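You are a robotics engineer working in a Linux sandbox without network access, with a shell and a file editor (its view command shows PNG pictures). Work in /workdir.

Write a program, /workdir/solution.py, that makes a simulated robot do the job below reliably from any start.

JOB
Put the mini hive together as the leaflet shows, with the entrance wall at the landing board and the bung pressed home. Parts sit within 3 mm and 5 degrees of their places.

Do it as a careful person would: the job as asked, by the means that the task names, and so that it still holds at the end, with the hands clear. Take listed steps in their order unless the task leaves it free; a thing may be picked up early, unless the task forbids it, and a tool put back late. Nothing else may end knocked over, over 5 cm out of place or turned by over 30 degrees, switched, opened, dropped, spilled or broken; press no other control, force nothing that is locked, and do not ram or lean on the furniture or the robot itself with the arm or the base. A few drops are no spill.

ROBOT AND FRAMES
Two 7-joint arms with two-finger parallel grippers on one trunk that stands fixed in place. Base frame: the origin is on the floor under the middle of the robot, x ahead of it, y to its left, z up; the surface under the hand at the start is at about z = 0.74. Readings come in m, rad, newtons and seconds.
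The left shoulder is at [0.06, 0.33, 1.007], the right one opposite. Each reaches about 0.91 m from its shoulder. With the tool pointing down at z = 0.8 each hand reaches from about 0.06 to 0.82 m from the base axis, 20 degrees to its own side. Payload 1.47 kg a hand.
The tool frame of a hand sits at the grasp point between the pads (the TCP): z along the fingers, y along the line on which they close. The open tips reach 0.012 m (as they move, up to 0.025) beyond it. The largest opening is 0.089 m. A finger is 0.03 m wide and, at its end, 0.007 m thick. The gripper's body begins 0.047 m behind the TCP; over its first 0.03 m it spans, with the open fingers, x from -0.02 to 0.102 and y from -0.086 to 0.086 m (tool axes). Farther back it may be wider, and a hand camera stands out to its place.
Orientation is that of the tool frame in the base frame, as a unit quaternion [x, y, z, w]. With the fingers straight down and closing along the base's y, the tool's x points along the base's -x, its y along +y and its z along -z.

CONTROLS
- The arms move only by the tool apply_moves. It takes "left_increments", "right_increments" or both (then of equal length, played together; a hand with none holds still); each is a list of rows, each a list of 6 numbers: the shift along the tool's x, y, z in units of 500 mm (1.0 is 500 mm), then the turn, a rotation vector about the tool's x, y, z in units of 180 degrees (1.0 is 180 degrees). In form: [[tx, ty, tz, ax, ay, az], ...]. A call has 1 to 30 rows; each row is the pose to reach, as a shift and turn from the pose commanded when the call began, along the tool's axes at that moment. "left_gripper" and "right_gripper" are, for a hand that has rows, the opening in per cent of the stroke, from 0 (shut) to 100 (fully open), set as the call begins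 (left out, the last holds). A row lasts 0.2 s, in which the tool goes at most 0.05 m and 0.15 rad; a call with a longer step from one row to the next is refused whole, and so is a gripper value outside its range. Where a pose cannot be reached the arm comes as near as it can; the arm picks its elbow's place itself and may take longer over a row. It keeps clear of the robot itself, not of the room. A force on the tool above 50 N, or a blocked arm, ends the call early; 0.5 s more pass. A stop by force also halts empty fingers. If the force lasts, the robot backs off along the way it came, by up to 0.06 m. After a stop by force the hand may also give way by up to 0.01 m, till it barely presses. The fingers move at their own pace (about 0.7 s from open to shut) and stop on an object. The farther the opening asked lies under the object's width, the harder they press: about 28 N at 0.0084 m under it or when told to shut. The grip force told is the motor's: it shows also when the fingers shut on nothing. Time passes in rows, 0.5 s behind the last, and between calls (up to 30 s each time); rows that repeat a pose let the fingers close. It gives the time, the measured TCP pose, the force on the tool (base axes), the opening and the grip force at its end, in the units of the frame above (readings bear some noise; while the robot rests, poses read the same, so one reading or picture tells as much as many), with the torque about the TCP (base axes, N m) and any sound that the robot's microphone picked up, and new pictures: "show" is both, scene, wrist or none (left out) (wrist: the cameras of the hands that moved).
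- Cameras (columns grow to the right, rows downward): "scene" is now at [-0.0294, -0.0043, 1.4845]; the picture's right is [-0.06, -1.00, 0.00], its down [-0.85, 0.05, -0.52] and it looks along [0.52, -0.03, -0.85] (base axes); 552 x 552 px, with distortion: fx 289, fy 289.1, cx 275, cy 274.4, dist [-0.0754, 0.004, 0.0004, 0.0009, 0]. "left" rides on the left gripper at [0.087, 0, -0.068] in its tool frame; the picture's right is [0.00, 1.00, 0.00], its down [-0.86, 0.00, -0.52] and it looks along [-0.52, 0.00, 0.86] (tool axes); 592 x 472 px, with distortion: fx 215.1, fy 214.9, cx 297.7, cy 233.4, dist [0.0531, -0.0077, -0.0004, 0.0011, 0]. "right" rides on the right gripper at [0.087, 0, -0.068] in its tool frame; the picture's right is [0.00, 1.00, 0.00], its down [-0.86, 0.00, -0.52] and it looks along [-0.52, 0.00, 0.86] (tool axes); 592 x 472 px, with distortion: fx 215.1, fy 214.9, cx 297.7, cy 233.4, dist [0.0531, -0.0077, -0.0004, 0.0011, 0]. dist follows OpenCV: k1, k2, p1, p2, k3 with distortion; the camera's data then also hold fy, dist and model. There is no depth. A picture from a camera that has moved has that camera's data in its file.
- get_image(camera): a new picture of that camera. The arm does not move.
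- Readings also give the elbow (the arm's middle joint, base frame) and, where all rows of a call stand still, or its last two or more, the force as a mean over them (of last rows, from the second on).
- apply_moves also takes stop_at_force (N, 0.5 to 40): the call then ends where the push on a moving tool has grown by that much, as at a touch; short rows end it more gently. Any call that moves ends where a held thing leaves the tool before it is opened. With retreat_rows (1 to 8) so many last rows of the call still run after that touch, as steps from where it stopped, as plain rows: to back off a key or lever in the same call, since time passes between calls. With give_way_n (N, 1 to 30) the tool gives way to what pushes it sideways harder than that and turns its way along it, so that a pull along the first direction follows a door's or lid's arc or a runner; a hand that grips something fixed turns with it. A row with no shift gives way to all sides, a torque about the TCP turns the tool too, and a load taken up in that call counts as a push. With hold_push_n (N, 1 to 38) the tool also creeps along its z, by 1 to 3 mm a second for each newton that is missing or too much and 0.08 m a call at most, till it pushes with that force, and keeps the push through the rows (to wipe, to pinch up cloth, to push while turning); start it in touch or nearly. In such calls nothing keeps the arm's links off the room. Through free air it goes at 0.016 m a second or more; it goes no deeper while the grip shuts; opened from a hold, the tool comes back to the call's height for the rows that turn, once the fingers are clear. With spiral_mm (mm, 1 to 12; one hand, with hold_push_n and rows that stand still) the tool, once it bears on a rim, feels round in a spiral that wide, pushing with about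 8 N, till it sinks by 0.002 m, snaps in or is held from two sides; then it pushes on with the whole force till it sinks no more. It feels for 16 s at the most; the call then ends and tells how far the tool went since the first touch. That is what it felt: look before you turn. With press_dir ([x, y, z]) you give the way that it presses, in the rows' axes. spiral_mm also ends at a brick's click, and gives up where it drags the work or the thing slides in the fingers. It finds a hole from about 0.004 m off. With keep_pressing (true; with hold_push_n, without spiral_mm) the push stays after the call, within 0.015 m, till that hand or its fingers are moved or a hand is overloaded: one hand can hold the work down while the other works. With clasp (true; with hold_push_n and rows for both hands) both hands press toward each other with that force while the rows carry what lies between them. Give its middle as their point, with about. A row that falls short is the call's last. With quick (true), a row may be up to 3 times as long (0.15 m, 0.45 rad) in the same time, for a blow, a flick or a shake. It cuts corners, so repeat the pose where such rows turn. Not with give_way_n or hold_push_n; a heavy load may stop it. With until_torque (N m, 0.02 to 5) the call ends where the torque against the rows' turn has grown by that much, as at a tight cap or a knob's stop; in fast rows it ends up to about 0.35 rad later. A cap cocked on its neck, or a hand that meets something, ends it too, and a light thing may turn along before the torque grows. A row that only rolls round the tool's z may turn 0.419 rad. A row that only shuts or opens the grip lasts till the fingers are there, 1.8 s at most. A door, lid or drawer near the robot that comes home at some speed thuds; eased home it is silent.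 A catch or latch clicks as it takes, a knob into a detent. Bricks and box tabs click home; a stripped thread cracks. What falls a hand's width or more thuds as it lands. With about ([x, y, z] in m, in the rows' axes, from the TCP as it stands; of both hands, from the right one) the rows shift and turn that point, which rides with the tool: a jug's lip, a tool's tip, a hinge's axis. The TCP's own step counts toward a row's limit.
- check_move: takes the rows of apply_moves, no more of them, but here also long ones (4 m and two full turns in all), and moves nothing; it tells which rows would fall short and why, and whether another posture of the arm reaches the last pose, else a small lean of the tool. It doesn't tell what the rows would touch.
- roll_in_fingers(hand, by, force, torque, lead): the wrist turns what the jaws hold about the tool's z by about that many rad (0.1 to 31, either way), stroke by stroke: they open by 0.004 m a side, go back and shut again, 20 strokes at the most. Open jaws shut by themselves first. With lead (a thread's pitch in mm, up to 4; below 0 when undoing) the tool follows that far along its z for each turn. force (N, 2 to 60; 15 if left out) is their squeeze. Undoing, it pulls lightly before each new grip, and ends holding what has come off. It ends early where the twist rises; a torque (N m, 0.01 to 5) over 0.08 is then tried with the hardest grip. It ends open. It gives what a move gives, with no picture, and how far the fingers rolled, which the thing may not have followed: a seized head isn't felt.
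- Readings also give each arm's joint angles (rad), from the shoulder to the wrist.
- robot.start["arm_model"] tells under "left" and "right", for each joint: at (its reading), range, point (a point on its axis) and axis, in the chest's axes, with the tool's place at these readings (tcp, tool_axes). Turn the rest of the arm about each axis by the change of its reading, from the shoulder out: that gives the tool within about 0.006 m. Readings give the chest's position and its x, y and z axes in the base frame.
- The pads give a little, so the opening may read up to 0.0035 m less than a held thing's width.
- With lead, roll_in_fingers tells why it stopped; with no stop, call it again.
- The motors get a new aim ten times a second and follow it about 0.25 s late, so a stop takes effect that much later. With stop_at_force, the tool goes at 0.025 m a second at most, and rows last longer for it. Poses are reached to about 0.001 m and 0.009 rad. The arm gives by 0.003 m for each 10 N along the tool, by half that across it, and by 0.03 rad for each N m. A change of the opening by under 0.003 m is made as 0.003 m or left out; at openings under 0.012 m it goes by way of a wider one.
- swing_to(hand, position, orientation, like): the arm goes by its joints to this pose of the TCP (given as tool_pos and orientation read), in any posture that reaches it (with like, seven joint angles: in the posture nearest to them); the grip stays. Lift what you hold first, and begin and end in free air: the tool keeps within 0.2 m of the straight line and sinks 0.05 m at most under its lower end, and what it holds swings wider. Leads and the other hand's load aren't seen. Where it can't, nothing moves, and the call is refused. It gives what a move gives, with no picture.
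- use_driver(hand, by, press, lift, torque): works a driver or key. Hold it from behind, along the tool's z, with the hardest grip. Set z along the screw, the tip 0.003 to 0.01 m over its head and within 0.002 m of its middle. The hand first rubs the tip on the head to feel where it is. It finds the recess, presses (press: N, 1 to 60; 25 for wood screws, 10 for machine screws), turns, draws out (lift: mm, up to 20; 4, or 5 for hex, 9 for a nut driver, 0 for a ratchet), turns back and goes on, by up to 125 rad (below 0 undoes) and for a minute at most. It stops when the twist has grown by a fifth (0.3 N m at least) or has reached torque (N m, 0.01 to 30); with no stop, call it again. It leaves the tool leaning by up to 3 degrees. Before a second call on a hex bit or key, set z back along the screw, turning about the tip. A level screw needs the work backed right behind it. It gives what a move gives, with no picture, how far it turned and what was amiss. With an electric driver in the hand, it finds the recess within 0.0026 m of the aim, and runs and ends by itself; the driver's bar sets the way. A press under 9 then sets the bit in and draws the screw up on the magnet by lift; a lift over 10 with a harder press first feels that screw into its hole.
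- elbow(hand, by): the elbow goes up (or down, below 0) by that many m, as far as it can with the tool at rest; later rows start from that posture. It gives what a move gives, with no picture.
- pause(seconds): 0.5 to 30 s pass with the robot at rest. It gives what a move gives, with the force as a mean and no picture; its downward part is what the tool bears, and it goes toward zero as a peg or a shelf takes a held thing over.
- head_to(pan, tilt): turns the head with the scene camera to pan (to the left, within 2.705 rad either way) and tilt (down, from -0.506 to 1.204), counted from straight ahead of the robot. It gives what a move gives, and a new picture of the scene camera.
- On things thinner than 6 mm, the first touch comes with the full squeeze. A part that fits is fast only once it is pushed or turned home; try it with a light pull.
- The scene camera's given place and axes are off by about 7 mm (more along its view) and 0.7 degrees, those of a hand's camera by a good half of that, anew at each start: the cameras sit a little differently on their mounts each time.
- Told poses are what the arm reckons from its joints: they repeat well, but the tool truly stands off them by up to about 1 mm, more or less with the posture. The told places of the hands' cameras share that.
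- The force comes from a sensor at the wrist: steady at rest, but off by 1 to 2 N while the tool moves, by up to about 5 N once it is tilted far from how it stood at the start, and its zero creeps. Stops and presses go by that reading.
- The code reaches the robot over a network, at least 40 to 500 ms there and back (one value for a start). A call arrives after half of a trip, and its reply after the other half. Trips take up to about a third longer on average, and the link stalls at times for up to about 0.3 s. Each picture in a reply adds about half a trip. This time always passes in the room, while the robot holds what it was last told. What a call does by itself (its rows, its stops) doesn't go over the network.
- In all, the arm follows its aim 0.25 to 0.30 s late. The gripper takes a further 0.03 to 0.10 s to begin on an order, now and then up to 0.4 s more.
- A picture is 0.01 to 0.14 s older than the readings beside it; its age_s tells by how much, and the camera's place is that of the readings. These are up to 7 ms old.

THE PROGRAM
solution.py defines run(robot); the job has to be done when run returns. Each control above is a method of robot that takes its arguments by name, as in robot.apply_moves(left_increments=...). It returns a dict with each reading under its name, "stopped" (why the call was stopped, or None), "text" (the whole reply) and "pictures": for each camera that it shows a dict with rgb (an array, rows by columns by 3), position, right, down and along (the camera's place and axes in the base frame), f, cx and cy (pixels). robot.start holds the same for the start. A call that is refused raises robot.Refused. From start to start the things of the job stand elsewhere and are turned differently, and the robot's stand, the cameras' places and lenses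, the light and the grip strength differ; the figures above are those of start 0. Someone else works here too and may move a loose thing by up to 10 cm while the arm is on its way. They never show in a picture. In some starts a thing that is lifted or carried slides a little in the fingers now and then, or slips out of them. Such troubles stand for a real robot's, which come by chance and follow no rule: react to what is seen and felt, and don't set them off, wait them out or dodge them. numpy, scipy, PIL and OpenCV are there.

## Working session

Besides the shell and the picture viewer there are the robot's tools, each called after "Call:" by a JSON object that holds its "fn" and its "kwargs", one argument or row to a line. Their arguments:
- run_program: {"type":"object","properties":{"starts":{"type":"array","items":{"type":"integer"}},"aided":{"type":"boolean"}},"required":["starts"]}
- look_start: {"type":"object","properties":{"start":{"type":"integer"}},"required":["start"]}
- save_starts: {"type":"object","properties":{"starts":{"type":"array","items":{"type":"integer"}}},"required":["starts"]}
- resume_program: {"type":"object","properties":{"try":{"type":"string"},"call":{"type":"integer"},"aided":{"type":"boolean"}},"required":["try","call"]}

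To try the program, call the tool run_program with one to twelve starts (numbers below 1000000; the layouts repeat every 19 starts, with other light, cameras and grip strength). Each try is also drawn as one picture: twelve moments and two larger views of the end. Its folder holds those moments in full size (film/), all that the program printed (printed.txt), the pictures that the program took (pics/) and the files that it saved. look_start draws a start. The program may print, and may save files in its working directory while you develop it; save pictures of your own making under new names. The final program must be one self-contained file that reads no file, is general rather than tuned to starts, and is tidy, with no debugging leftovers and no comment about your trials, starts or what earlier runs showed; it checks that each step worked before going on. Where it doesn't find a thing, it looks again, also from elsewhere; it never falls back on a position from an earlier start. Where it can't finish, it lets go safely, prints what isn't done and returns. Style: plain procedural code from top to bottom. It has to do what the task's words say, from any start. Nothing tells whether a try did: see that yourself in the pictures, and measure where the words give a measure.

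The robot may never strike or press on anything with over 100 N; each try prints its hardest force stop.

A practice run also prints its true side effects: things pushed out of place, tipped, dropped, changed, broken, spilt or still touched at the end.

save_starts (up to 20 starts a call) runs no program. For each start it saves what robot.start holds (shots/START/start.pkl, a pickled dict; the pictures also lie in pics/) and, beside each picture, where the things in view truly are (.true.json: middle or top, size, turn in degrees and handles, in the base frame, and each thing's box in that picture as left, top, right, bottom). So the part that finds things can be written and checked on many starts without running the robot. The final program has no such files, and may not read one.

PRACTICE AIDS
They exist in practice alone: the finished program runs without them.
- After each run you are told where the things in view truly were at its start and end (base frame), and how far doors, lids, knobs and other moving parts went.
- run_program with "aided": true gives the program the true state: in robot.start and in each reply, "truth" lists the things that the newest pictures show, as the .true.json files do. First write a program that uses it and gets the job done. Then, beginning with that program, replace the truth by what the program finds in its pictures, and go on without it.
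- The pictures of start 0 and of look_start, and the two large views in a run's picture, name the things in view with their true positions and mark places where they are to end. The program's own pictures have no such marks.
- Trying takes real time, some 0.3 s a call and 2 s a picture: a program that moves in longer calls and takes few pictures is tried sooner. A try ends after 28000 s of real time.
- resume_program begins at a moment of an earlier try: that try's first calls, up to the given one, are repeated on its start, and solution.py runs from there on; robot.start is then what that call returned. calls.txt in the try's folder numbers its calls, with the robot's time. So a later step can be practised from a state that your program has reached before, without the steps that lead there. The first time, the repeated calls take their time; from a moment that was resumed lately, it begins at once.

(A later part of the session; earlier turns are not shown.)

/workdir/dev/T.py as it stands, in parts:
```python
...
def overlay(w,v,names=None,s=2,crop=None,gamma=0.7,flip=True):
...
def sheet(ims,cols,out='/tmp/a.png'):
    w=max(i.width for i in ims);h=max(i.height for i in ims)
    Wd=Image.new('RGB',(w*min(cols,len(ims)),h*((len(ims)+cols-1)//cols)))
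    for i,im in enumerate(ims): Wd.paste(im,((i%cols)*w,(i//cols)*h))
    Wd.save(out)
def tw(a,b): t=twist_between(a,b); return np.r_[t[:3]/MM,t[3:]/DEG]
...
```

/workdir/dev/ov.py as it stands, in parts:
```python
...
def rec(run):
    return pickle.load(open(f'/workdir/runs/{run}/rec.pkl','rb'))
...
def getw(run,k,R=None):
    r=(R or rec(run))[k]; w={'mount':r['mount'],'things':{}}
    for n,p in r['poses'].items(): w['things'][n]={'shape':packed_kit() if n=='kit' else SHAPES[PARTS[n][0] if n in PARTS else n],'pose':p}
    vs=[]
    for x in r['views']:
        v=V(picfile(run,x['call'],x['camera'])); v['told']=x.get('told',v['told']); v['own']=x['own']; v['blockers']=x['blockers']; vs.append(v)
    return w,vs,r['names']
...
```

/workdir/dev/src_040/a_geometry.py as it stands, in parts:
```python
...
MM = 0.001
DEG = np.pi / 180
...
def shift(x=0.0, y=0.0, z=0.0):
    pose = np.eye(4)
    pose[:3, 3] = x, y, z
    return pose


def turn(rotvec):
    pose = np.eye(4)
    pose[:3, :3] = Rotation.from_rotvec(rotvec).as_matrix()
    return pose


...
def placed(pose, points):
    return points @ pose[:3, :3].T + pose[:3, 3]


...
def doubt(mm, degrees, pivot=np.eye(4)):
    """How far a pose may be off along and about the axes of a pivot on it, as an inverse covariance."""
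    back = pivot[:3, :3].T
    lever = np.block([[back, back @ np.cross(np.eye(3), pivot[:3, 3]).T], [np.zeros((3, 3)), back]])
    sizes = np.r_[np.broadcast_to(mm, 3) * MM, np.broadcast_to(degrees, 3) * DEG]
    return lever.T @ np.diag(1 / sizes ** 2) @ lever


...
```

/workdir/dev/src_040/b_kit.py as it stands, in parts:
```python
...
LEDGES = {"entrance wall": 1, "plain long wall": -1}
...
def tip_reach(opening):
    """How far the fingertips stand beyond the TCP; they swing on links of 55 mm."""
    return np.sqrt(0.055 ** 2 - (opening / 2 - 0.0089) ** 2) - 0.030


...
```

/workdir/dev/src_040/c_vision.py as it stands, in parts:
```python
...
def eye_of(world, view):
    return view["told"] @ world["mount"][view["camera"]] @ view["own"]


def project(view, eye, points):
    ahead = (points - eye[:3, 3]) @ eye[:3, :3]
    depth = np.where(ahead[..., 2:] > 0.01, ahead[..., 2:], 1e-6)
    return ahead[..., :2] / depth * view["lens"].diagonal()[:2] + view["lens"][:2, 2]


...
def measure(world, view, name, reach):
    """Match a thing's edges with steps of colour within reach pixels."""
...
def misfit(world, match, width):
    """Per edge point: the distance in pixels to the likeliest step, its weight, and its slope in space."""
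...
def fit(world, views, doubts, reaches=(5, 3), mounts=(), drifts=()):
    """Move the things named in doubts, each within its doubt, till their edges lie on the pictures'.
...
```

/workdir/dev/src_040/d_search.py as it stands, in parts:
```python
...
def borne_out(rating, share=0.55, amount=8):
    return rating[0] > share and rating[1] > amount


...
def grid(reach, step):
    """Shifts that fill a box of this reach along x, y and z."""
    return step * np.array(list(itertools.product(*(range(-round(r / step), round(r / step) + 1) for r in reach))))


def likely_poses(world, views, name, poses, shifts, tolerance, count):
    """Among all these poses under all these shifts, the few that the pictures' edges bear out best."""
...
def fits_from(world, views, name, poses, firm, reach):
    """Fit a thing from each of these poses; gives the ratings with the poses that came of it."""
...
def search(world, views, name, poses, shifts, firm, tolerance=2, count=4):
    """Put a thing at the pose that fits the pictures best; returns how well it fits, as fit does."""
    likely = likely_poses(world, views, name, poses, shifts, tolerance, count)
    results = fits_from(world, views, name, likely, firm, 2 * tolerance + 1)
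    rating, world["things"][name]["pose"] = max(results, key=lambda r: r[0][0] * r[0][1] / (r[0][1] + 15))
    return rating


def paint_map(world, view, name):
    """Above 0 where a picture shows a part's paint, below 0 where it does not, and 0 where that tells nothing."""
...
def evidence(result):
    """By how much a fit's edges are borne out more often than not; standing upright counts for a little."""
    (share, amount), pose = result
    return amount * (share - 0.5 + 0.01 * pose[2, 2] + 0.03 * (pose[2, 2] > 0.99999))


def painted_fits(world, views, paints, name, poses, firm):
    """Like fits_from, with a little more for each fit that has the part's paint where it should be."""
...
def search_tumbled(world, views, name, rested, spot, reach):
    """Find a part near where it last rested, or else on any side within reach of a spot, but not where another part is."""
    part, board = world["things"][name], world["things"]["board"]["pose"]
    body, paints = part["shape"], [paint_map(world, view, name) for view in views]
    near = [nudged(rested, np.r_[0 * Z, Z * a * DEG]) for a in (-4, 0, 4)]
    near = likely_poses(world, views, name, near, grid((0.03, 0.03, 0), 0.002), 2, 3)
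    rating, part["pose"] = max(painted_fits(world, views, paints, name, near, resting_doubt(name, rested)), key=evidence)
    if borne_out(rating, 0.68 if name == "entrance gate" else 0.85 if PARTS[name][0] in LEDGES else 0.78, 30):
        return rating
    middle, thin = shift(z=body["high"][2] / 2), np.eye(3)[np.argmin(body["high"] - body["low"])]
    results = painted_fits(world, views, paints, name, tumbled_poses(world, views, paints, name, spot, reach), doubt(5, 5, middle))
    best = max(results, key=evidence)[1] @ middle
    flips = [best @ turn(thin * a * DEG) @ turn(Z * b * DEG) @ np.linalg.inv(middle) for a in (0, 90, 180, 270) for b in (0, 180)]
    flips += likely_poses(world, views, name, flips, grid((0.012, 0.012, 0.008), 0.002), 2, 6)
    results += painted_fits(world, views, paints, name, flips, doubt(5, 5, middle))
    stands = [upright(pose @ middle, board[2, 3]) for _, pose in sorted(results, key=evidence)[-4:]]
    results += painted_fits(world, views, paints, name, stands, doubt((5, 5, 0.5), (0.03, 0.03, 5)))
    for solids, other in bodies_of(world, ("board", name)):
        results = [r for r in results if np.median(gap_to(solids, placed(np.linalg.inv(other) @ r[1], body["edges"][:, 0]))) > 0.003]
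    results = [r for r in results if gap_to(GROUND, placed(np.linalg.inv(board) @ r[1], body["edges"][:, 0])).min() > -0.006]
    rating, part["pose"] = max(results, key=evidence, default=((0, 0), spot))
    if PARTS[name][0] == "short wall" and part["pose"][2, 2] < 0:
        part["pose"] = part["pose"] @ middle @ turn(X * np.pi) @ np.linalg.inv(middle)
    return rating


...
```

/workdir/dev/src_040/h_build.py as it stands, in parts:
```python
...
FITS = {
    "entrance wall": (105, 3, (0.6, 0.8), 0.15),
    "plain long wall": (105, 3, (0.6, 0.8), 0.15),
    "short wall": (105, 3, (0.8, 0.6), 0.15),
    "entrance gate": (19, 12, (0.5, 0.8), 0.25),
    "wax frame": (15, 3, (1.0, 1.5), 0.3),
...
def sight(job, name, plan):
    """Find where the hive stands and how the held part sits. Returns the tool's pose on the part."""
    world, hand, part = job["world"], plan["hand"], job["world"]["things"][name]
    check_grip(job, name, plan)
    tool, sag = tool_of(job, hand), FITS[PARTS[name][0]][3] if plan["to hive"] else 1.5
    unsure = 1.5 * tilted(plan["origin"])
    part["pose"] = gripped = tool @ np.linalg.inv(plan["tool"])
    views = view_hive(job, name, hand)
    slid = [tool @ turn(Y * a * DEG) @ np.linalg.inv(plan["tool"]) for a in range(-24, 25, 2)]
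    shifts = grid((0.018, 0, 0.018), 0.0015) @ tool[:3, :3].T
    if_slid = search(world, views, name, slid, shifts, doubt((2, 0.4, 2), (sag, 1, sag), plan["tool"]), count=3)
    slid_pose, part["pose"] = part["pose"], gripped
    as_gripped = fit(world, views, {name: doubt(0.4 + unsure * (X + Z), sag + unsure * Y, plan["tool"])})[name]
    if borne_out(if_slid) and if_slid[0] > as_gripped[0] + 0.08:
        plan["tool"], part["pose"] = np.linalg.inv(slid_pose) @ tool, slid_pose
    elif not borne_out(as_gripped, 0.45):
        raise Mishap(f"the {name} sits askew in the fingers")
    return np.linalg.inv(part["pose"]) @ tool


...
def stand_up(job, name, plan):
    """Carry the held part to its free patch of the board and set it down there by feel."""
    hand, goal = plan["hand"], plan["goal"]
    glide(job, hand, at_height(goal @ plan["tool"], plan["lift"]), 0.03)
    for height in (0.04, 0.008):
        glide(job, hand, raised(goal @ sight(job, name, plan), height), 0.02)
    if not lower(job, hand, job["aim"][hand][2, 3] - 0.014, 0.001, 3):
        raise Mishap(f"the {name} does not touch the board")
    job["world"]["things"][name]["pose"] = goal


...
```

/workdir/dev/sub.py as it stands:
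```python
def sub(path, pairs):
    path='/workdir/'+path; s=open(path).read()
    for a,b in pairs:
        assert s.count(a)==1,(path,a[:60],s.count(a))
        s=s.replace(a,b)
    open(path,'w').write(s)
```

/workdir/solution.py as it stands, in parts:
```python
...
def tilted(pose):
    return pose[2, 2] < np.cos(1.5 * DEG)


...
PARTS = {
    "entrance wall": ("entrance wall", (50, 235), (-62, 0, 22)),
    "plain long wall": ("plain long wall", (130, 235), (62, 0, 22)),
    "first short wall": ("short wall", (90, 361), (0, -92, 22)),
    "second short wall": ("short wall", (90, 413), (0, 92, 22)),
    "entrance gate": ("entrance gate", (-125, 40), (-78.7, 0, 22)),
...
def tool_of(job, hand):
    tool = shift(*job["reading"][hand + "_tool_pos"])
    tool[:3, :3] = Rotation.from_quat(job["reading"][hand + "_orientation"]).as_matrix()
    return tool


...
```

```bash
cd /workdir/dev; export OMP_NUM_THREADS=1 OPENBLAS_NUM_THREADS=1; cat > sag.py <<'E'
from ov import *
import re,subprocess
def cases():
    for f in subprocess.getoutput('grep -l STAND /workdir/runs/*/log.txt').split():
        run=f.split('/')[-2]; stand=False; last=None
        for l in open(f):
            if ' PLAN ' in l: stand=False
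            if ' STAND ' in l: stand=l.split('STAND')[1][:24]
            m=re.search(r'search#(\d+) (.*) q',l)
            if m: last=(int(m[1]),m[2])
            if 'off seat' in l and stand: yield run,*last,stand
def sighted(w,vs,name,tool,grip,swings,sag):
    part=w['things'][name]; tips=shift(z=0.022); gripped=tool@np.linalg.inv(grip)
    slid=[tool@turn(Y*a*DEG)@tips@turn(X*b*DEG)@np.linalg.inv(grip@tips) for a in range(-24,25,2) for b in swings]
    shifts=grid((0.018,0,0.018),0.0015)@tool[:3,:3].T
    a=search(w,vs,name,slid,shifts,doubt((2,0.4,2),(sag,1,sag),grip),count=3 if len(swings)==1 else 6); sp=part['pose']; part['pose']=gripped
    b=fit(w,vs,{name:doubt(0.4+1.5*(X+Z),sag+1.5*Y,grip)})[name]
    return (sp,a,'slid') if borne_out(a) and a[0]>b[0]+0.08 else (part['pose'],b,'grip')
for run,k,name,stand in cases():
    R=rec(run); r=R[k]
    if not r.get('plan') or not r['truth']: continue
    try: w,vs,_=getw(run,k,R)
    except Exception as e: print(run,k,e); continue
    sh=w['things'][name]['shape']; out=''
    for swings in ((0,),(-12,-8,-4,0,4,8,12)):
        p,q,how=sighted(w,vs,name,r['plan']['tool'],r['plan']['grip'],swings,1.5)
        c=placed(p,(sh['low']+sh['high'])/2); t=min((t for t in r['truth'] if 'centre' in t),key=lambda t:np.linalg.norm(c-t['centre']))
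        out+=' | %s q%.2f e%s t%.0f/%s'%(how,q[0],((c-t['centre'])*1e3).round(),np.degrees(np.arccos(np.clip(p[2,2],-1,1))),t.get('tilt',0))
    print(run,k,name,stand,out)
E
python3 sag.py
```

```text
025_start11 121 third wax frame  w12 [0.0 320.0 0.0 | 0.  | grip q0.82 e[-2. -0. -1.] t0/0 | grip q0.82 e[-2. -0. -1.] t0/0
025_start11 124 third wax frame  w12 [0.0 320.0 0.0 | 0.  | grip q0.75 e[-1.  0. -0.] t0/0 | grip q0.75 e[-1.  0. -0.] t0/0
025_start16 99 first wax frame  w6 [0.0 420.0 0.0 | 0.0  | grip q0.83 e[-0. -1.  0.] t1/1 | grip q0.83 e[-0. -1.  0.] t1/1
025_start16 102 first wax frame  w6 [0.0 420.0 0.0 | 0.0  | grip q0.84 e[-0. -1. -0.] t0/1 | grip q0.84 e[-0. -1. -0.] t0/1
025_start8 91 first wax frame  w6 [0.0 420.0 0.0 | 0.0  | grip q0.82 e[ 0. -1.  1.] t1/0 | grip q0.82 e[ 0. -1.  1.] t1/0
025_start8 94 first wax frame  w6 [0.0 420.0 0.0 | 0.0  | grip q0.82 e[-0. -1.  1.] t0/1 | grip q0.82 e[-0. -1.  1.] t0/1
025_start9 102 first wax frame  w6 [60.0 320.0 0.0 | 0.  | slid q0.72 e[-1.  2.  1.] t6/6 | slid q0.76 e[-0.  0. -0.] t6/6
025_start9 105 first wax frame  w6 [60.0 320.0 0.0 | 0.  | grip q0.74 e[-0.  1.  0.] t1/1 | grip q0.74 e[-0.  1.  0.] t1/1
026_start60 77 entrance gate  w70 [-160.0 -40.0 2.0 |  | grip q0.75 e[ 1. -0.  0.] t91/90 | grip q0.75 e[ 1. -0.  0.] t91/90
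026_start60 80 entrance gate  w70 [-160.0 -40.0 2.0 |  | grip q0.76 e[ 1. -1.  1.] t90/89 | grip q0.76 e[ 1. -1.  1.] t90/89
031_start96 4 second short wall  w10 gape 40 slant 46 ro  | grip q0.89 e[-1.  1.  0.] t2/2 | grip q0.89 e[-1.  1.  0.] t2/2
031_start96 7 second short wall  w10 gape 40 slant 46 ro  | grip q0.93 e[-2.  0. -0.] t0/0 | grip q0.93 e[-2.  0. -0.] t0/0
033_start104 4 plain long wall  w10 gape 40 slant 46 ro  | grip q0.81 e[ 0. -2. -1.] t90/89 | grip q0.81 e[ 0. -2. -1.] t90/89
033_start104 7 plain long wall  w10 gape 40 slant 46 ro  | grip q0.90 e[ 1. -1. -1.] t89/89 | grip q0.90 e[ 1. -1. -1.] t89/89
039_start125 88 entrance gate  w70 gape 84 slant 0 roo  | grip q0.79 e[-0.  1. -0.] t91/90 | grip q0.79 e[-0.  1. -0.] t91/90
039_start125 91 entrance gate  w70 gape 84 slant 0 roo  | grip q0.80 e[-0.  1.  1.] t90/89 | grip q0.80 e[-0.  1.  1.] t90/89
039_start129 62 second short wall  w10 gape 40 slant 38 ro  | grip q0.79 e[-1. -0. -2.] t3/177 | grip q0.79 e[-1. -0. -2.] t3/177
039_start129 65 second short wall  w10 gape 40 slant 38 ro  | grip q0.87 e[-0. -1. -2.] t0/180 | grip q0.87 e[-0. -1. -2.] t0/180
039_start129 143 fourth wax frame  w12 gape 26 slant 0 roo  | grip q0.78 e[ 3. -1.  1.] t0/0 | grip q0.78 e[ 3. -1.  1.] t0/0
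039_start129 146 fourth wax frame  w12 gape 26 slant 0 roo  | grip q0.81 e[ 2. -2.  1.] t0/0 | grip q0.81 e[ 2. -2.  1.] t0/0
040_start138 46 first short wall  w10 gape 40 slant 54 ro  | slid q0.69 e[-15.  -8. -15.] t10/174 | grip q0.54 e[-3. -5. -5.] t2/174
040_start138 49 first short wall  w10 gape 40 slant 54 ro  | grip q0.73 e[-14.  -7. -16.] t0/168 | grip q0.73 e[-14.  -7. -16.] t0/168
```

```bash
cd /workdir/dev; export OMP_NUM_THREADS=1 OPENBLAS_NUM_THREADS=1; cat > sag2.py <<'E'
from ov import *
run='040_start138'; R=rec(run); name='first short wall'; ims=[]
for k in (46,):
    r=R[k]; w,vs,_=getw(run,k,R); tool,grip=r['plan']['tool'],r['plan']['grip']; tips=shift(z=0.022); print(len(vs),grip[:3,3],tip_reach(0.01))
    slid=[tool@turn(Y*a*DEG)@tips@turn(X*b*DEG)@np.linalg.inv(grip@tips) for a in range(-24,25,2) for b in (-12,-8,-4,0,4,8,12)]
    shifts=grid((0.018,0,0.018),0.0015)@tool[:3,:3].T
    L=likely_poses(w,vs,name,slid,shifts,2,8)
    for q,p in fits_from(w,vs,name,L,doubt((2,0.4,2),(1.5,1,1.5),grip),5):
        print(np.round(q,2),tw(tool@np.linalg.inv(grip),p),placed(p,np.array([0,0,.0525]))*1e3)
    for b in (-8,-6,-4,4,6,8):
      for dz in (0,5):
        p0=tool@tips@turn(X*b*DEG)@shift(z=-dz*MM)@np.linalg.inv(grip@tips)
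        (q,p),=fits_from(w,vs,name,[p0],doubt((2,1,2),(1.5,1,1.5),grip),5)
        print(b,dz,np.round(q,2),tw(tool@np.linalg.inv(grip),p),placed(p,np.array([0,0,.0525]))*1e3)
        if b in(-6,6) and dz: ims.append(overlay(w,vs[0],[name],s=2))
sheet(ims,2)
E
python3 sag2.py
```

```text
1 [0.   0.   0.12] 0.024861553022130174
[ 0.6  92.75] [  7.17 -10.13  -0.29  -5.46  -3.42  -0.72] [646.47 225.82 973.71]
[ 0.57 87.15] [ 21.74 -10.15  -6.64  -5.55  -9.19  -1.94] [637.1  225.7  966.75]
[ 0.52 99.  ] [ 3.56 -9.49  9.3  -4.98 -1.55 -0.09] [648.38 225.58 983.41]
[ 0.55 80.73] [ 35.97  -9.31  -6.88  -5.05 -15.96  -2.63] [628.9  225.18 965.18]
-8 0 [  0.44 103.46] [-0.43 15.06  0.7   8.09 -0.02  0.34] [650.94 213.01 974.46]
-8 5 [  0.47 107.26] [-1.26 14.53  4.96  8.07  0.74  0.22] [651.08 213.51 978.73]
-6 0 [  0.54 105.06] [-0.3   8.77  0.48  4.62 -0.15  0.53] [650.94 216.14 974.61]
-6 5 [  0.56 104.65] [-1.13  8.54  4.15  4.7   0.72  0.45] [650.97 216.43 978.27]
-4 0 [ 0.46 74.31] [-0.18  7.96  0.2   4.16 -0.17  0.52] [650.83 216.53 974.36]
-4 5 [ 0.49 76.23] [-1.04  7.13  3.98  3.99  0.69  0.26] [650.91 217.19 978.15]
4 0 [  0.65 102.1 ] [  0.8  -10.16   2.89  -5.65  -0.98   0.39] [650.65 225.66 976.97]
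4 5 [  0.62 102.76] [  0.29 -10.09   3.36  -5.56  -0.34   0.31] [650.57 225.68 977.46]
6 0 [  0.63 102.2 ] [  0.93 -10.37   1.17  -5.86  -0.75   0.42] [650.31 225.7  975.23]
6 5 [  0.62 104.43] [  0.31 -10.2    3.32  -5.67  -0.33   0.4 ] [650.54 225.69 977.41]
8 0 [  0.51 102.64] [  0.57 -15.4    1.69  -8.64  -0.59   0.26] [650.53 228.19 975.44]
8 5 [  0.51 103.54] [ -0.38 -15.35   4.44  -9.28  -0.08  -0.04] [650.98 227.55 978.1 ]
```

View /tmp/a.png

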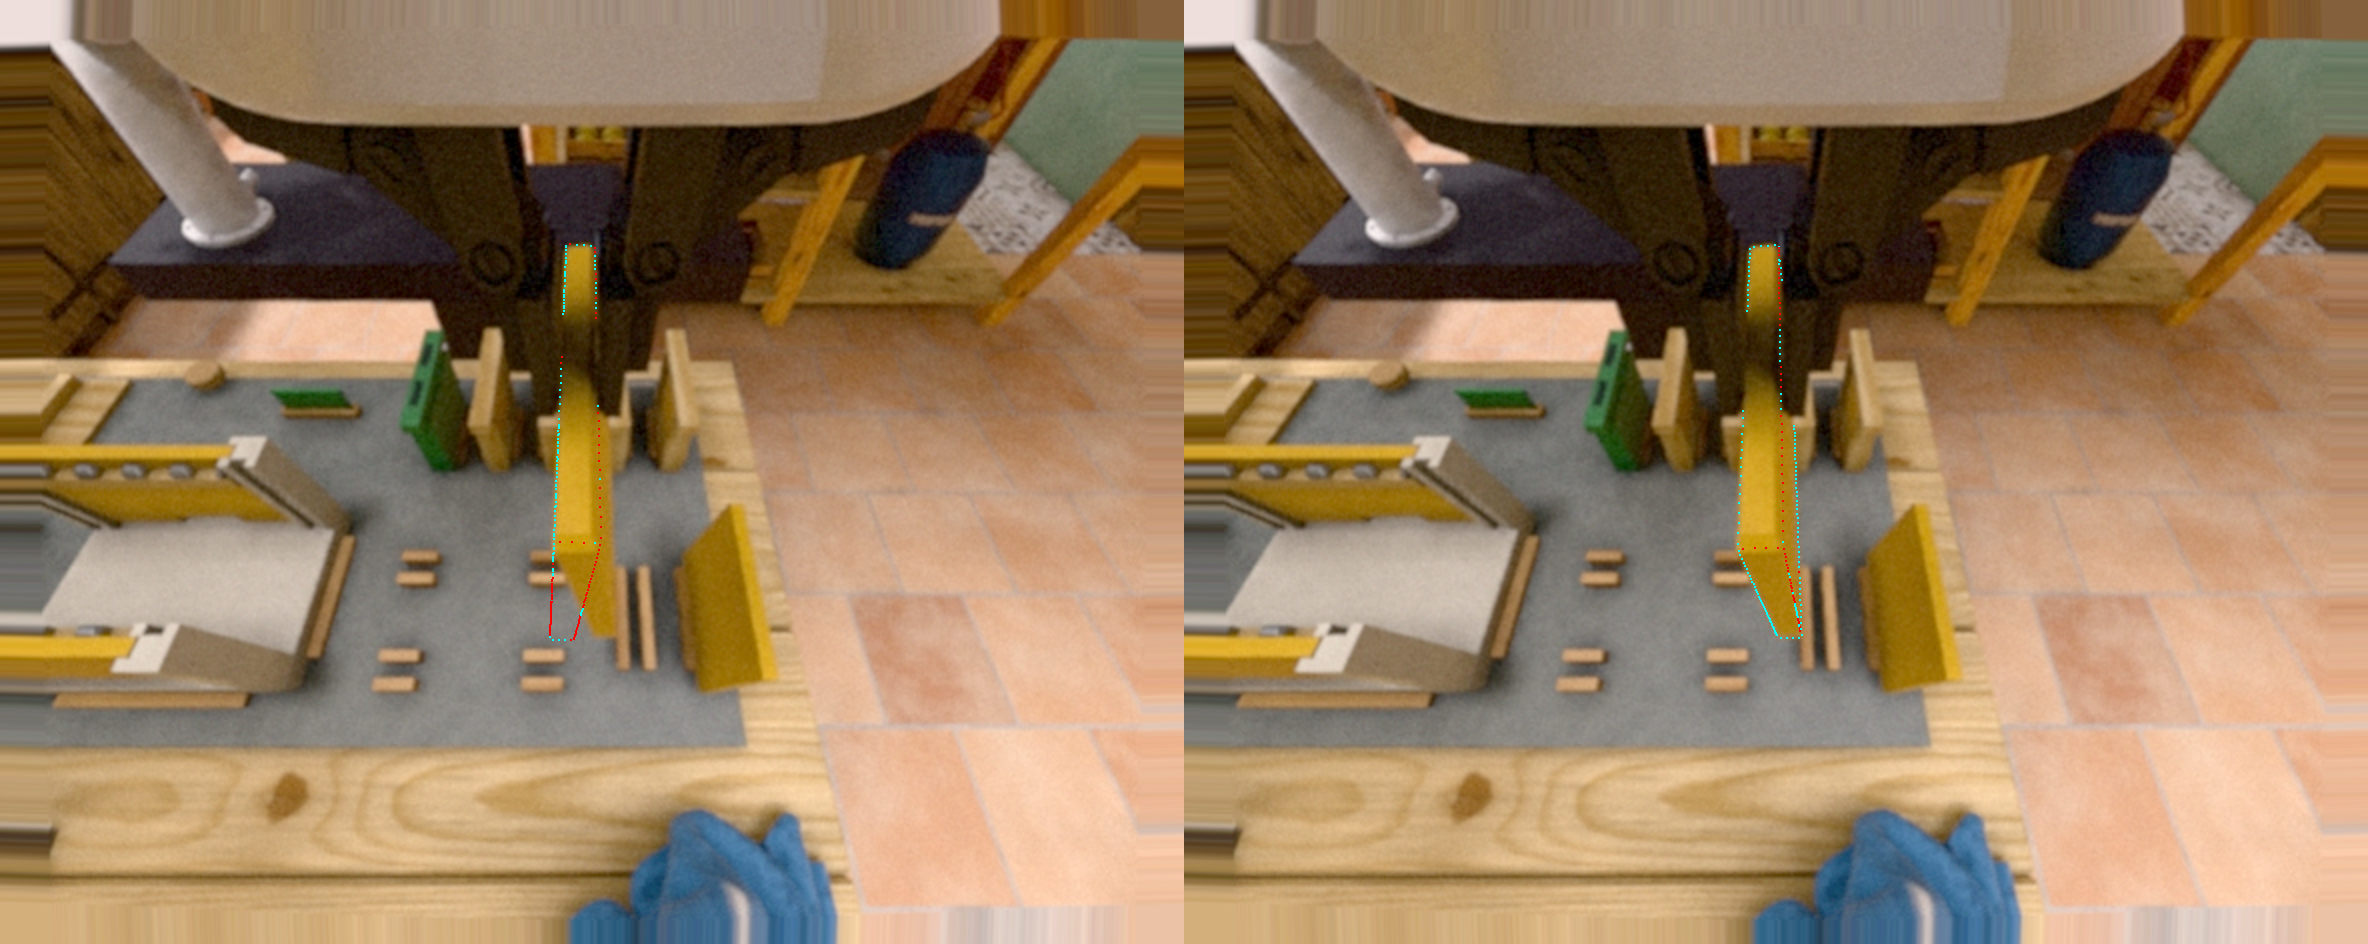

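```bash
cd /workdir/dev; export OMP_NUM_THREADS=1 OPENBLAS_NUM_THREADS=1; python3 - <<'E'
s=open('sag.py').read()
a=s.index('def sighted'); b=s.index('for run,k,name,stand in cases')
s=s[:a]+'''def sighted(w,vs,name,tool,grip,swings,sag):
    part=w['things'][name]; tips=shift(z=0.022)
    slid=[tool@turn(Y*a*DEG)@np.linalg.inv(grip) for a in range(-24,25,2)]
    shifts=grid((0.018,0,0.018),0.0015)@tool[:3,:3].T
    a=search(w,vs,name,slid,shifts,doubt((2,0.4,2),(sag,1,sag),grip),count=3); sp=part['pose']
    hung=[tool@tips@turn(X*b*DEG)@np.linalg.inv(grip@tips) for b in swings]
    b,p=max(fits_from(w,vs,name,hung,doubt(0.4+1.5*(X+Z),sag+1.5*Y,grip),5),key=lambda r:r[0][0])
    return (sp,a,'slid') if borne_out(a) and a[0]>b[0]+0.08 else (p,b,'grip')
'''+s[b:].replace('(-12,-8,-4,0,4,8,12)','(0,-4,4,-8,8)')
open('sag.py','w').write(s)
E
python3 sag.py | cut -c1-12,40-
```

```text
025_start11 .0 320.0 0.0 | 0.  | grip q0.82 e[-2. -0. -1.] t0/0 | grip q0.82 e[-2. -0. -1.] t0/0
025_start11 .0 320.0 0.0 | 0.  | grip q0.75 e[-1.  0. -0.] t0/0 | grip q0.75 e[-1.  0. -0.] t0/0
025_start16  420.0 0.0 | 0.0  | grip q0.83 e[-0. -1.  0.] t1/1 | grip q0.83 e[-0. -1.  0.] t1/1
025_start16 0 420.0 0.0 | 0.0  | grip q0.84 e[-0. -1. -0.] t0/1 | grip q0.84 e[-0. -1. -0.] t0/1
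025_start8 9420.0 0.0 | 0.0  | grip q0.82 e[ 0. -1.  1.] t1/0 | grip q0.82 e[ 0. -1.  1.] t1/0
025_start8 9420.0 0.0 | 0.0  | grip q0.82 e[-0. -1.  1.] t0/1 | grip q0.82 e[-0. -1.  1.] t0/1
025_start9 10 320.0 0.0 | 0.  | slid q0.72 e[-1.  2.  1.] t6/6 | slid q0.72 e[-1.  2.  1.] t6/6
025_start9 10 320.0 0.0 | 0.  | grip q0.74 e[-0.  1.  0.] t1/1 | grip q0.74 e[-0.  1.  0.] t1/1
026_start60 .0 -40.0 2.0 |  | grip q0.75 e[ 1. -0.  0.] t91/90 | grip q0.75 e[ 1. -0.  0.] t91/90
026_start60 .0 -40.0 2.0 |  | grip q0.76 e[ 1. -1.  1.] t90/89 | grip q0.76 e[ 1. -1.  1.] t90/89
031_start96 pe 40 slant 46 ro  | grip q0.89 e[-1.  1.  0.] t2/2 | grip q0.89 e[-1.  1.  0.] t2/2
031_start96 pe 40 slant 46 ro  | grip q0.93 e[-2.  0. -0.] t0/0 | grip q0.93 e[-2.  0. -0.] t0/0
033_start104e 40 slant 46 ro  | grip q0.81 e[ 0. -2. -1.] t90/89 | grip q0.81 e[ 0. -2. -1.] t90/89
033_start104e 40 slant 46 ro  | grip q0.90 e[ 1. -1. -1.] t89/89 | grip q0.90 e[ 1. -1. -1.] t89/89
039_start125 84 slant 0 roo  | grip q0.79 e[-0.  1. -0.] t91/90 | grip q0.79 e[-0.  1. -0.] t91/90
039_start125 84 slant 0 roo  | grip q0.80 e[-0.  1.  1.] t90/89 | grip q0.80 e[-0.  1.  1.] t90/89
039_start129gape 40 slant 38 ro  | grip q0.79 e[-1. -0. -2.] t3/177 | grip q0.82 e[-0. -0. -2.] t3/177
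039_start129gape 40 slant 38 ro  | grip q0.87 e[-0. -1. -2.] t0/180 | grip q0.90 e[-0. -1. -2.] t0/180
039_start129gape 26 slant 0 roo  | grip q0.78 e[ 3. -1.  1.] t0/0 | grip q0.78 e[ 3. -1.  1.] t0/0
039_start129gape 26 slant 0 roo  | grip q0.81 e[ 2. -2.  1.] t0/0 | grip q0.81 e[ 2. -2.  1.] t0/0
040_start138ape 40 slant 54 ro  | slid q0.69 e[-15.  -8. -15.] t10/174 | grip q0.64 e[-0. -0. -3.] t6/174
040_start138ape 40 slant 54 ro  | grip q0.73 e[-14.  -7. -16.] t0/168 | grip q0.74 e[-13.  -5. -15.] t3/168
```

```bash
cd /workdir; export OMP_NUM_THREADS=1 OPENBLAS_NUM_THREADS=1; python3 - <<'E'
import sys; sys.path.insert(0,'dev')
from sub import sub
sub('src/h_build.py',[
('''    tool, sag = tool_of(job, hand), FITS[PARTS[name][0]][3] if plan["to hive"] else 1.5
    unsure = 1.5 * tilted(plan["origin"])
    part["pose"] = gripped = tool @ np.linalg.inv(plan["tool"])
''','''    tool, tips, unsure = tool_of(job, hand), shift(z=tip_reach(plan["width"])), 1.5 * tilted(plan["origin"])
    # A part that is only being stood up may hang aslant from the very fingertips.
    sag, slants = (FITS[PARTS[name][0]][3], (0,)) if plan["to hive"] else (1.5, (0, -4, 4, -8, 8))
    gripped = [tool @ tips @ turn(X * a * DEG) @ np.linalg.inv(plan["tool"] @ tips) for a in slants]
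    part["pose"] = gripped[0]
'''),
('''    slid_pose, part["pose"] = part["pose"], gripped
    as_gripped = fit(world, views, {name: doubt(0.4 + unsure * (X + Z), sag + unsure * Y, plan["tool"])})[name]
''','''    slid_pose, firm = part["pose"], doubt(0.4 + unsure * (X + Z), sag + unsure * Y, plan["tool"])
    as_gripped, part["pose"] = max(fits_from(world, views, name, gripped, firm, 5), key=lambda r: r[0])
'''),
('''job["aim"][hand][2, 3] - 0.014, 0.001, 3)''','''job["aim"][hand][2, 3] - 0.028, 0.001, 3)'''),
])
E
cat dev/lost.py; python3 dev/lost.py 040_start138 2 0.66 0.26 0.85 2; grep -c . solution.py
```

```text
# usage: lost.py RUN STATE_INDEX x y z [stop]   (the part was lost about there; the resumed program first looks for it)
import sys,base64,pickle,subprocess
subprocess.run(['/workdir/dev/build.sh'])
st=pickle.load(open(f'/workdir/runs/{sys.argv[1]}/state_{sys.argv[2]}.pkl','rb'))
st['lost']=[float(v) for v in sys.argv[3:6]]; st['only']=int(sys.argv[6]) if len(sys.argv)>6 else 99
s=open('/workdir/solution.py').read().replace('#STATE#','import base64 as _b\n_STATE = _pk.loads(_b.b64decode(%r))'%base64.b64encode(pickle.dumps(st)))
open('/workdir/solution.py','w').write(s)
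1570
```

Call:
{"fn": "resume_program", "kwargs": {
  "try": "040_start138",
  "call": 93,
  "aided": true
}}

```text
start 138: the program ran to its end; ended at 347 s after 54 calls; force stops 0; side effects: none; picture: runs/041_start138/film.png
truly, at the start (base frame, m): entrance wall middle [0.624, 0.135, 0.802], turned -90.0 degrees; short wall middle [0.66, 0.313, 0.802], turned -90.0 degrees; plain long wall middle [0.696, 0.135, 0.802], turned 90.0 degrees; short wall middle [0.66, 0.261, 0.802], turned -90.0 degrees; wax frame middle [0.475, 0.305, 0.797], turned -90.0 degrees; wax frame middle [0.475, 0.249, 0.797], turned -90.0 degrees; wax frame middle [0.475, 0.193, 0.797], turned -90.0 degrees; wax frame middle [0.475, 0.137, 0.797], turned -90.0 degrees; frame feeder middle [0.475, 0.081, 0.797], turned -90.0 degrees; entrance gate middle [0.445, -0.06, 0.77], turned -90.0 degrees; crown board middle [0.473, -0.39, 0.761], turned -90.0 degrees; hive roof middle [0.66, -0.39, 0.791], turned -90.0 degrees; cork bung middle [0.399, -0.201, 0.759], turned -39.0 degrees; mini hive work board middle [0.57, -0.1, 0.753], turned -90.0 degrees; hive floor middle [0.621, -0.1, 0.813], turned -90.0 degrees
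truly, at the end (base frame, m): entrance wall middle [0.583, -0.1, 0.824], turned -90.0 degrees; short wall middle [0.66, 0.319, 0.803], turned -90.0 degrees; plain long wall middle [0.698, -0.1, 0.824], turned 90.0 degrees; short wall middle [0.658, 0.257, 0.772], turned -90.0 degrees; wax frame middle [0.475, 0.305, 0.797], turned -90.0 degrees; wax frame middle [0.475, 0.249, 0.797], turned -90.0 degrees; wax frame middle [0.475, 0.193, 0.797], turned -90.0 degrees; wax frame middle [0.475, 0.137, 0.797], turned -90.0 degrees; frame feeder middle [0.475, 0.081, 0.797], turned -90.0 degrees; entrance gate middle [0.445, -0.06, 0.77], turned -90.0 degrees; crown board middle [0.473, -0.39, 0.761], turned -90.0 degrees; hive roof middle [0.66, -0.39, 0.791], turned -90.0 degrees; cork bung middle [0.399, -0.201, 0.759], turned -39.0 degrees
Starting over: the first short wall is not where it was.
Starting over: the first short wall is not where it was.
Stopped: the first short wall is out of reach. Not put in: first short wall, second short wall, entrance gate, first wax frame, second wax frame, third wax frame, fourth wax frame, frame feeder, crown board, cork bung, hive roof.
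```

```bash
cd /workdir; cp dev/solution_028_clean.py solution.py; cut -c1-200 runs/041_start138/log.txt
```

```text
  86   182    swing left
  87   182    TUMBLED#0 first short wall q0.89 n187 [654.8 260.5 776.8] yaw 91.1 tilt 81.8 16.6s TRUE short wall [-3.2  3.5  4.8] 84
  87   182 ==== STATE 2 first short wall
  89   202    fingers 0.0 -> 0.0 F [-0.5, 0.3, 0.3]
  89   202 WATCH right watching [-215.5 -275.8 300.0 | -26.06 134.04 41.78] [-0.7 -0.3  0.3  2.3  1.1  1.1  1.9]
  89   202 PLAN first short wall left None
  91   207 PLAN first short wall right None
  92   210 PLAN first short wall left None
  93   212 PLAN first short wall right cost 7.7 lean 56 x [ 0.  -0.6 -0.8] tcp [-14.   0. 101.]
  93   212 PLAN first short wall right cost 35.6 lean 46 x [ 1.  -0.   0.1] tcp [-75.   0.  52.]
  93   212 STAND w10 gape 40 slant 54 room 1.7 [-80.0 112.5 55.6 | 69.28 69.28 -69.28] lean 0
  94   222 PLAN first short wall left cost 6.0 lean 34 x [-0.7  0.4 -0.6] tcp [-14.   0. 101.]
  94   222 PLAN first short wall left cost 24.0 lean 54 x [ 1.  -0.   0.1] tcp [-75.   0.  52.]
  94   222 STAND w10 gape 40 slant 46 room 1.3 [-100.0 -80.0 0.0 | 0.00 0.00 -30.00] lean 90
  95   236    swing left
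  96   236    fit#1 first short wall q0.46 n84 [1.2 1.0 -1.1 | 0.30 -1.19 -0.37]
  96   236 MISHAP the first short wall is not where it was
 102   251    swing left
 104   257    swing left
 105   257    TUMBLED#2 first short wall q0.79 n179 [655.2 260.4 776.4] yaw 91.5 tilt 82.6 1.9s TRUE short wall [-2.8  3.4  4.4] 84
 107   263    fingers 0.0 -> 0.0 F [-0.3, 0.2, 0.2]
 107   263 PLAN first short wall left None
 108   267 PLAN first short wall right None
 109   271 PLAN first short wall left None
 110   273 PLAN first short wall right cost 7.7 lean 56 x [ 0.  -0.6 -0.8] tcp [-14.   0. 101.]
 110   273 PLAN first short wall right cost 48.3 lean 46 x [1.  0.  0.1] tcp [-75.   0.  52.]
 110   273 STAND w10 gape 40 slant 54 room 1.4 [-80.0 112.5 55.6 | 69.28 69.28 -69.28] lean 0
 111   282 PLAN first short wall left cost 13.8 lean 47 x [ 0.  -0.7  0.7] tcp [-32.   0. 109.]
 111   282 PLAN first short wall left cost 45.3 lean 54 x [-1.  -0.  -0.1] tcp [-75.   0.  52.]
 111   282 STAND w10 gape 40 slant 46 room 1.0 [0.0 267.5 55.6 | -69.28 69.28 69.28] lean 0
 112   292    swing left
 113   292    fit#3 first short wall q0.69 n92 [1.3 -1.2 0.4 | -0.17 -0.70 -0.13]
 114   293    fingers 40.0 -> 39.6 F [-0.2, 0.0, -0.1]
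 116   294    fit#4 first short wall q0.44 n96 [-0.2 0.7 0.8 | 0.42 -0.02 -0.12]
 116   294 MISHAP the first short wall is not where it was
 117   296    fingers 44.1 -> 43.6 F [-0.4, -0.2, -0.2]
 123   310    swing left
 125   316    swing left
 126   316    TUMBLED#5 first short wall q0.81 n176 [655.7 260.8 775. ] yaw 91.4 tilt 83.2 1.7s TRUE short wall [-2.3  3.8  3. ] 84
 128   322    fingers 0.0 -> 0.0 F [-0.1, -0.2, 0.3]
 128   322 PLAN first short wall left None
 129   327 PLAN first short wall right None
 130   330 PLAN first short wall left None
 131   332 PLAN first short wall right None
 132   340 PLAN first short wall left None
 132   340 MISHAP the first short wall is out of reach
 133   347 real 232 s, cpu 73 s
```

```bash
cd /workdir/dev; export OMP_NUM_THREADS=1 OPENBLAS_NUM_THREADS=1; cat > fl.py <<'E'
from ov import *
run='041_start138'; R=rec(run); name='first short wall'; ims=[]
w,vs,_=getw(run,0,R); p=w['things'][name]['pose']; middle=shift(z=0.0525); paints=[paint_map(w,v,name) for v in vs]
good=rec('040_start138')[44]['poses'][name]
def crop(im,v,s=3):
    c=project(v,eye_of(w,v),placed(good,np.array([[0,0,.0525]])))[0]*s; return im.crop((int(c[0])-300,int(c[1])-240,int(c[0])+300,int(c[1])+240))
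for v in vs: ims.append(crop(overlay(w,v,[name],s=3),v))
for q,pp in painted_fits(w,vs,paints,name,[p,p@middle@turn(Y*np.pi/2)@np.linalg.inv(middle),good],doubt(5,5,middle)):
    print(np.round(q,2),evidence((q,pp)),placed(pp,np.array([0,0,.0525]))*1e3,pp[2,:3])
for v in vs: ims.append(crop(overlay(w,v,[name],s=3),v))
sheet(ims,3)
E
python3 fl.py
```

```text
[  0.89 187.05] 73.33964303162561 [654.73 260.48 776.99] [0.17 0.98 0.14]
[  0.9  179.77] 72.04771841524087 [657.75 258.04 771.47] [-0.02  0.99  0.12]
[  0.9  179.35] 72.1499586719197 [657.86 258.01 771.27] [-0.01  0.99  0.12]
```

View /tmp/a.png

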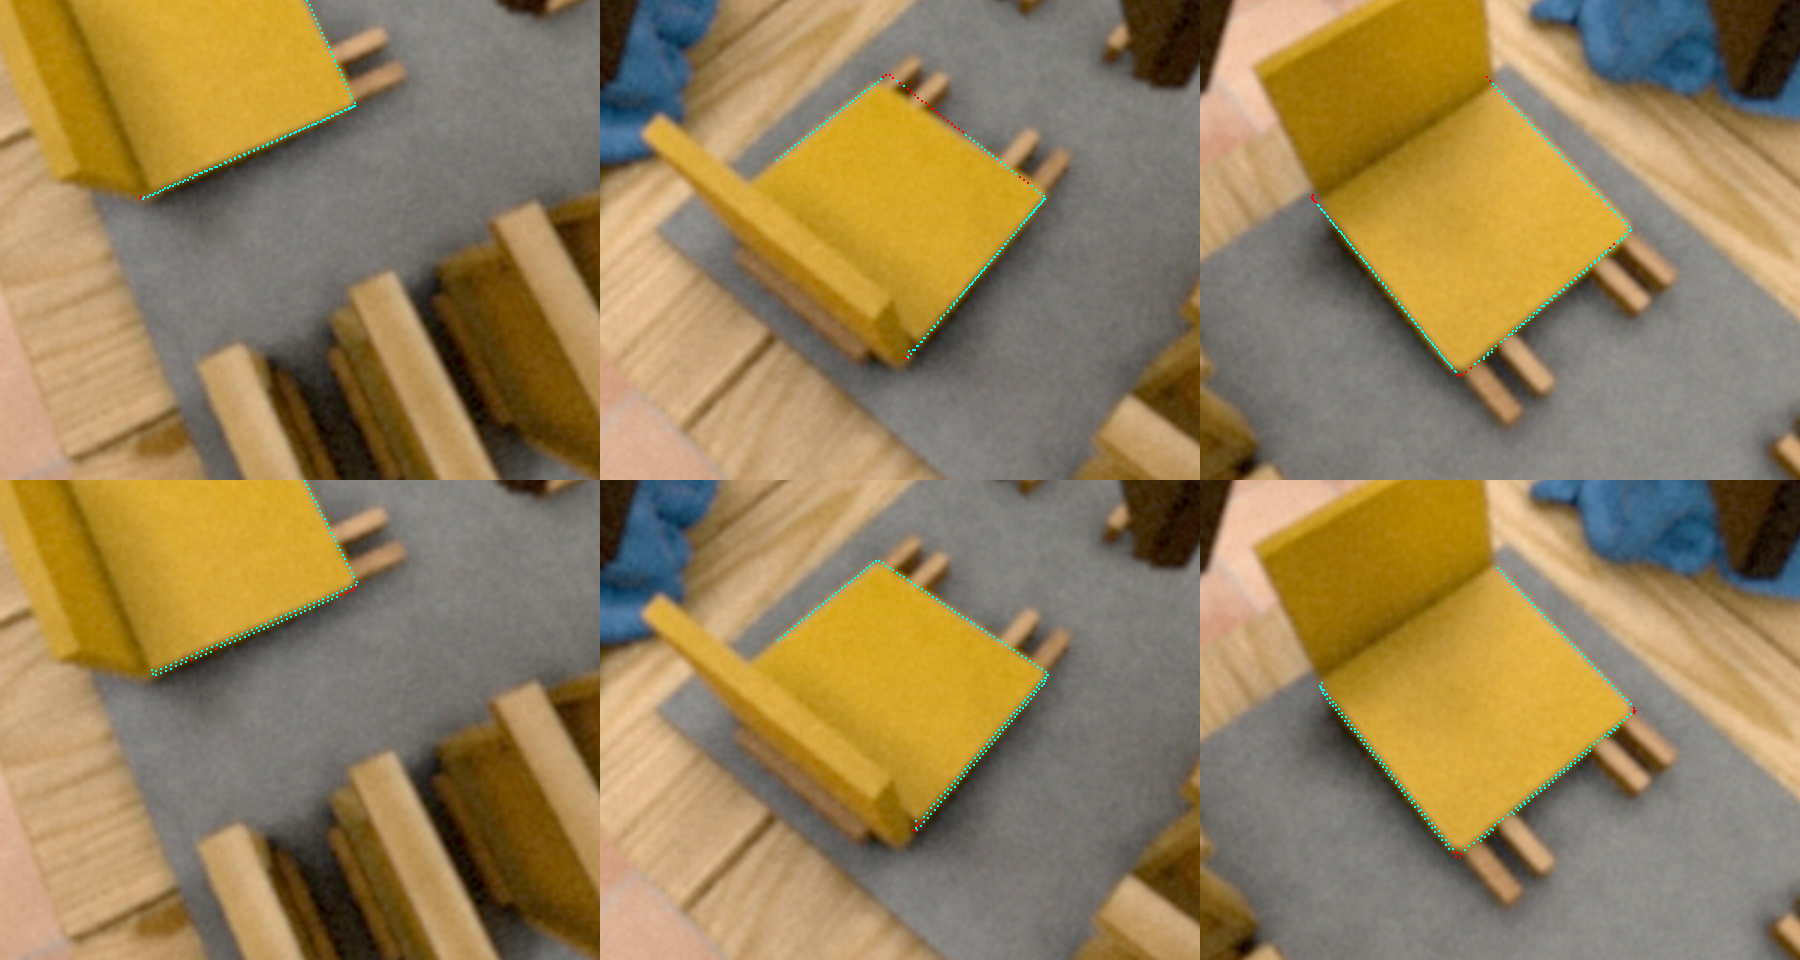

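```bash
cd /workdir/dev; export OMP_NUM_THREADS=1 OPENBLAS_NUM_THREADS=1; cat > fl.py <<'E'
from ov import *
name='first short wall'; middle=shift(z=0.0525)
for run,k in (('041_start138',0),('041_start138',2),('041_start138',5),('040_start138',42)):
    R=rec(run); w,vs,_=getw(run,k,R); p=rec('041_start138')[0]['poses'][name]; paints=[paint_map(w,v,name) for v in vs]
    print(run,k,len(vs))
    for q,pp in painted_fits(w,vs,paints,name,[p,p@middle@turn(Y*np.pi/2)@np.linalg.inv(middle)],doubt(5,5,middle)):
        w['things'][name]['pose']=pp
        sharp=[]
        for wd in (1.5,0.8,0.5):
            f=t=0
            for v in vs:
                m=measure(w,v,name,3)
                if m: f+=misfit(w,m,wd)[1]@m['share']; t+=m['share'].sum()
            sharp.append(f/t)
        print('  ',np.round(q,2),'%.1f'%evidence((q,pp)),placed(pp,np.array([0,0,.0525]))*1e3,pp[2,:3],np.round(sharp,3))
E
python3 fl.py
```

```text
041_start138 0 3
   [  0.89 187.05] 73.3 [654.73 260.48 776.99] [0.17 0.98 0.14] [0.81 0.67 0.54]
   [  0.9  179.77] 72.0 [657.75 258.04 771.47] [-0.02  0.99  0.12] [0.82 0.64 0.48]
041_start138 2 3
   [  0.79 179.24] 52.7 [655.29 260.34 776.15] [0.17 0.98 0.12] [0.71 0.53 0.4 ]
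   [  0.82 171.1 ] 55.8 [657.64 257.98 771.98] [-0.01  0.99  0.13] [0.75 0.6  0.47]
041_start138 5 3
   [  0.81 177.4 ] 55.8 [655.59 260.72 775.06] [0.18 0.98 0.11] [0.73 0.56 0.42]
   [  0.86 171.61] 62.4 [657.72 258.12 771.76] [-0.01  0.99  0.13] [0.78 0.67 0.57]
040_start138 42 3
   [  0.83 194.11] 63.7 [654.72 260.51 776.57] [0.17 0.97 0.17] [0.74 0.55 0.41]
   [  0.84 188.  ] 63.8 [657.59 258.26 771.68] [-0.02  0.99  0.12] [0.76 0.57 0.41]
```

```bash
cd /workdir; export OMP_NUM_THREADS=1 OPENBLAS_NUM_THREADS=1; python3 - <<'E'
import sys; sys.path.insert(0,'dev')
from sub import sub
sub('src/d_search.py',[('''    if borne_out(rating, 0.68 if name == "entrance gate" else 0.85 if PARTS[name][0] in LEDGES else 0.78, 30):''','''    if borne_out(rating, 0.68 if name == "entrance gate" else 0.85 if name in LEDGES or tilted(rested) else 0.78, 30):''')])
E
python3 dev/lost.py 040_start138 2 0.66 0.26 0.85 2
```

```text
(no output)
```

Call:
{"fn": "resume_program", "kwargs": {
  "try": "040_start138",
  "call": 93,
  "aided": true
}}

```text
start 138: the program ran to its end; ended at 669 s after 266 calls; force stops 0; side effects: none; picture: runs/042_start138/film.png
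truly, at the start (base frame, m): entrance wall middle [0.624, 0.135, 0.802], turned -90.0 degrees; short wall middle [0.66, 0.313, 0.802], turned -90.0 degrees; plain long wall middle [0.696, 0.135, 0.802], turned 90.0 degrees; short wall middle [0.66, 0.261, 0.802], turned -90.0 degrees; wax frame middle [0.475, 0.305, 0.797], turned -90.0 degrees; wax frame middle [0.475, 0.249, 0.797], turned -90.0 degrees; wax frame middle [0.475, 0.193, 0.797], turned -90.0 degrees; wax frame middle [0.475, 0.137, 0.797], turned -90.0 degrees; frame feeder middle [0.475, 0.081, 0.797], turned -90.0 degrees; entrance gate middle [0.445, -0.06, 0.77], turned -90.0 degrees; crown board middle [0.473, -0.39, 0.761], turned -90.0 degrees; hive roof middle [0.66, -0.39, 0.791], turned -90.0 degrees; cork bung middle [0.399, -0.201, 0.759], turned -39.0 degrees; mini hive work board middle [0.57, -0.1, 0.753], turned -90.0 degrees; hive floor middle [0.621, -0.1, 0.813], turned -90.0 degrees
truly, at the end (base frame, m): entrance wall middle [0.583, -0.099, 0.824], turned -90.0 degrees; short wall middle [0.641, -0.007, 0.824], turned -90.0 degrees; plain long wall middle [0.699, -0.099, 0.824], turned 90.0 degrees; short wall middle [0.642, -0.191, 0.824], turned 90.0 degrees; wax frame middle [0.475, 0.305, 0.797], turned -90.0 degrees; wax frame middle [0.475, 0.249, 0.797], turned -90.0 degrees; wax frame middle [0.475, 0.193, 0.797], turned -90.0 degrees; wax frame middle [0.475, 0.137, 0.797], turned -90.0 degrees; frame feeder middle [0.475, 0.081, 0.797], turned -90.0 degrees; entrance gate middle [0.445, -0.06, 0.77], turned -90.0 degrees; crown board middle [0.473, -0.39, 0.761], turned -90.0 degrees; hive roof middle [0.66, -0.39, 0.791], turned -90.0 degrees; cork bung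 middle [0.399, -0.201, 0.759], turned -39.0 degrees
Starting over: the first short wall is not where it was.
Starting over: the fingers do not get round the second short wall.
Stopped: enough. Not put in: entrance gate, first wax frame, second wax frame, third wax frame, fourth wax frame, frame feeder, crown board, cork bung, hive roof.
```

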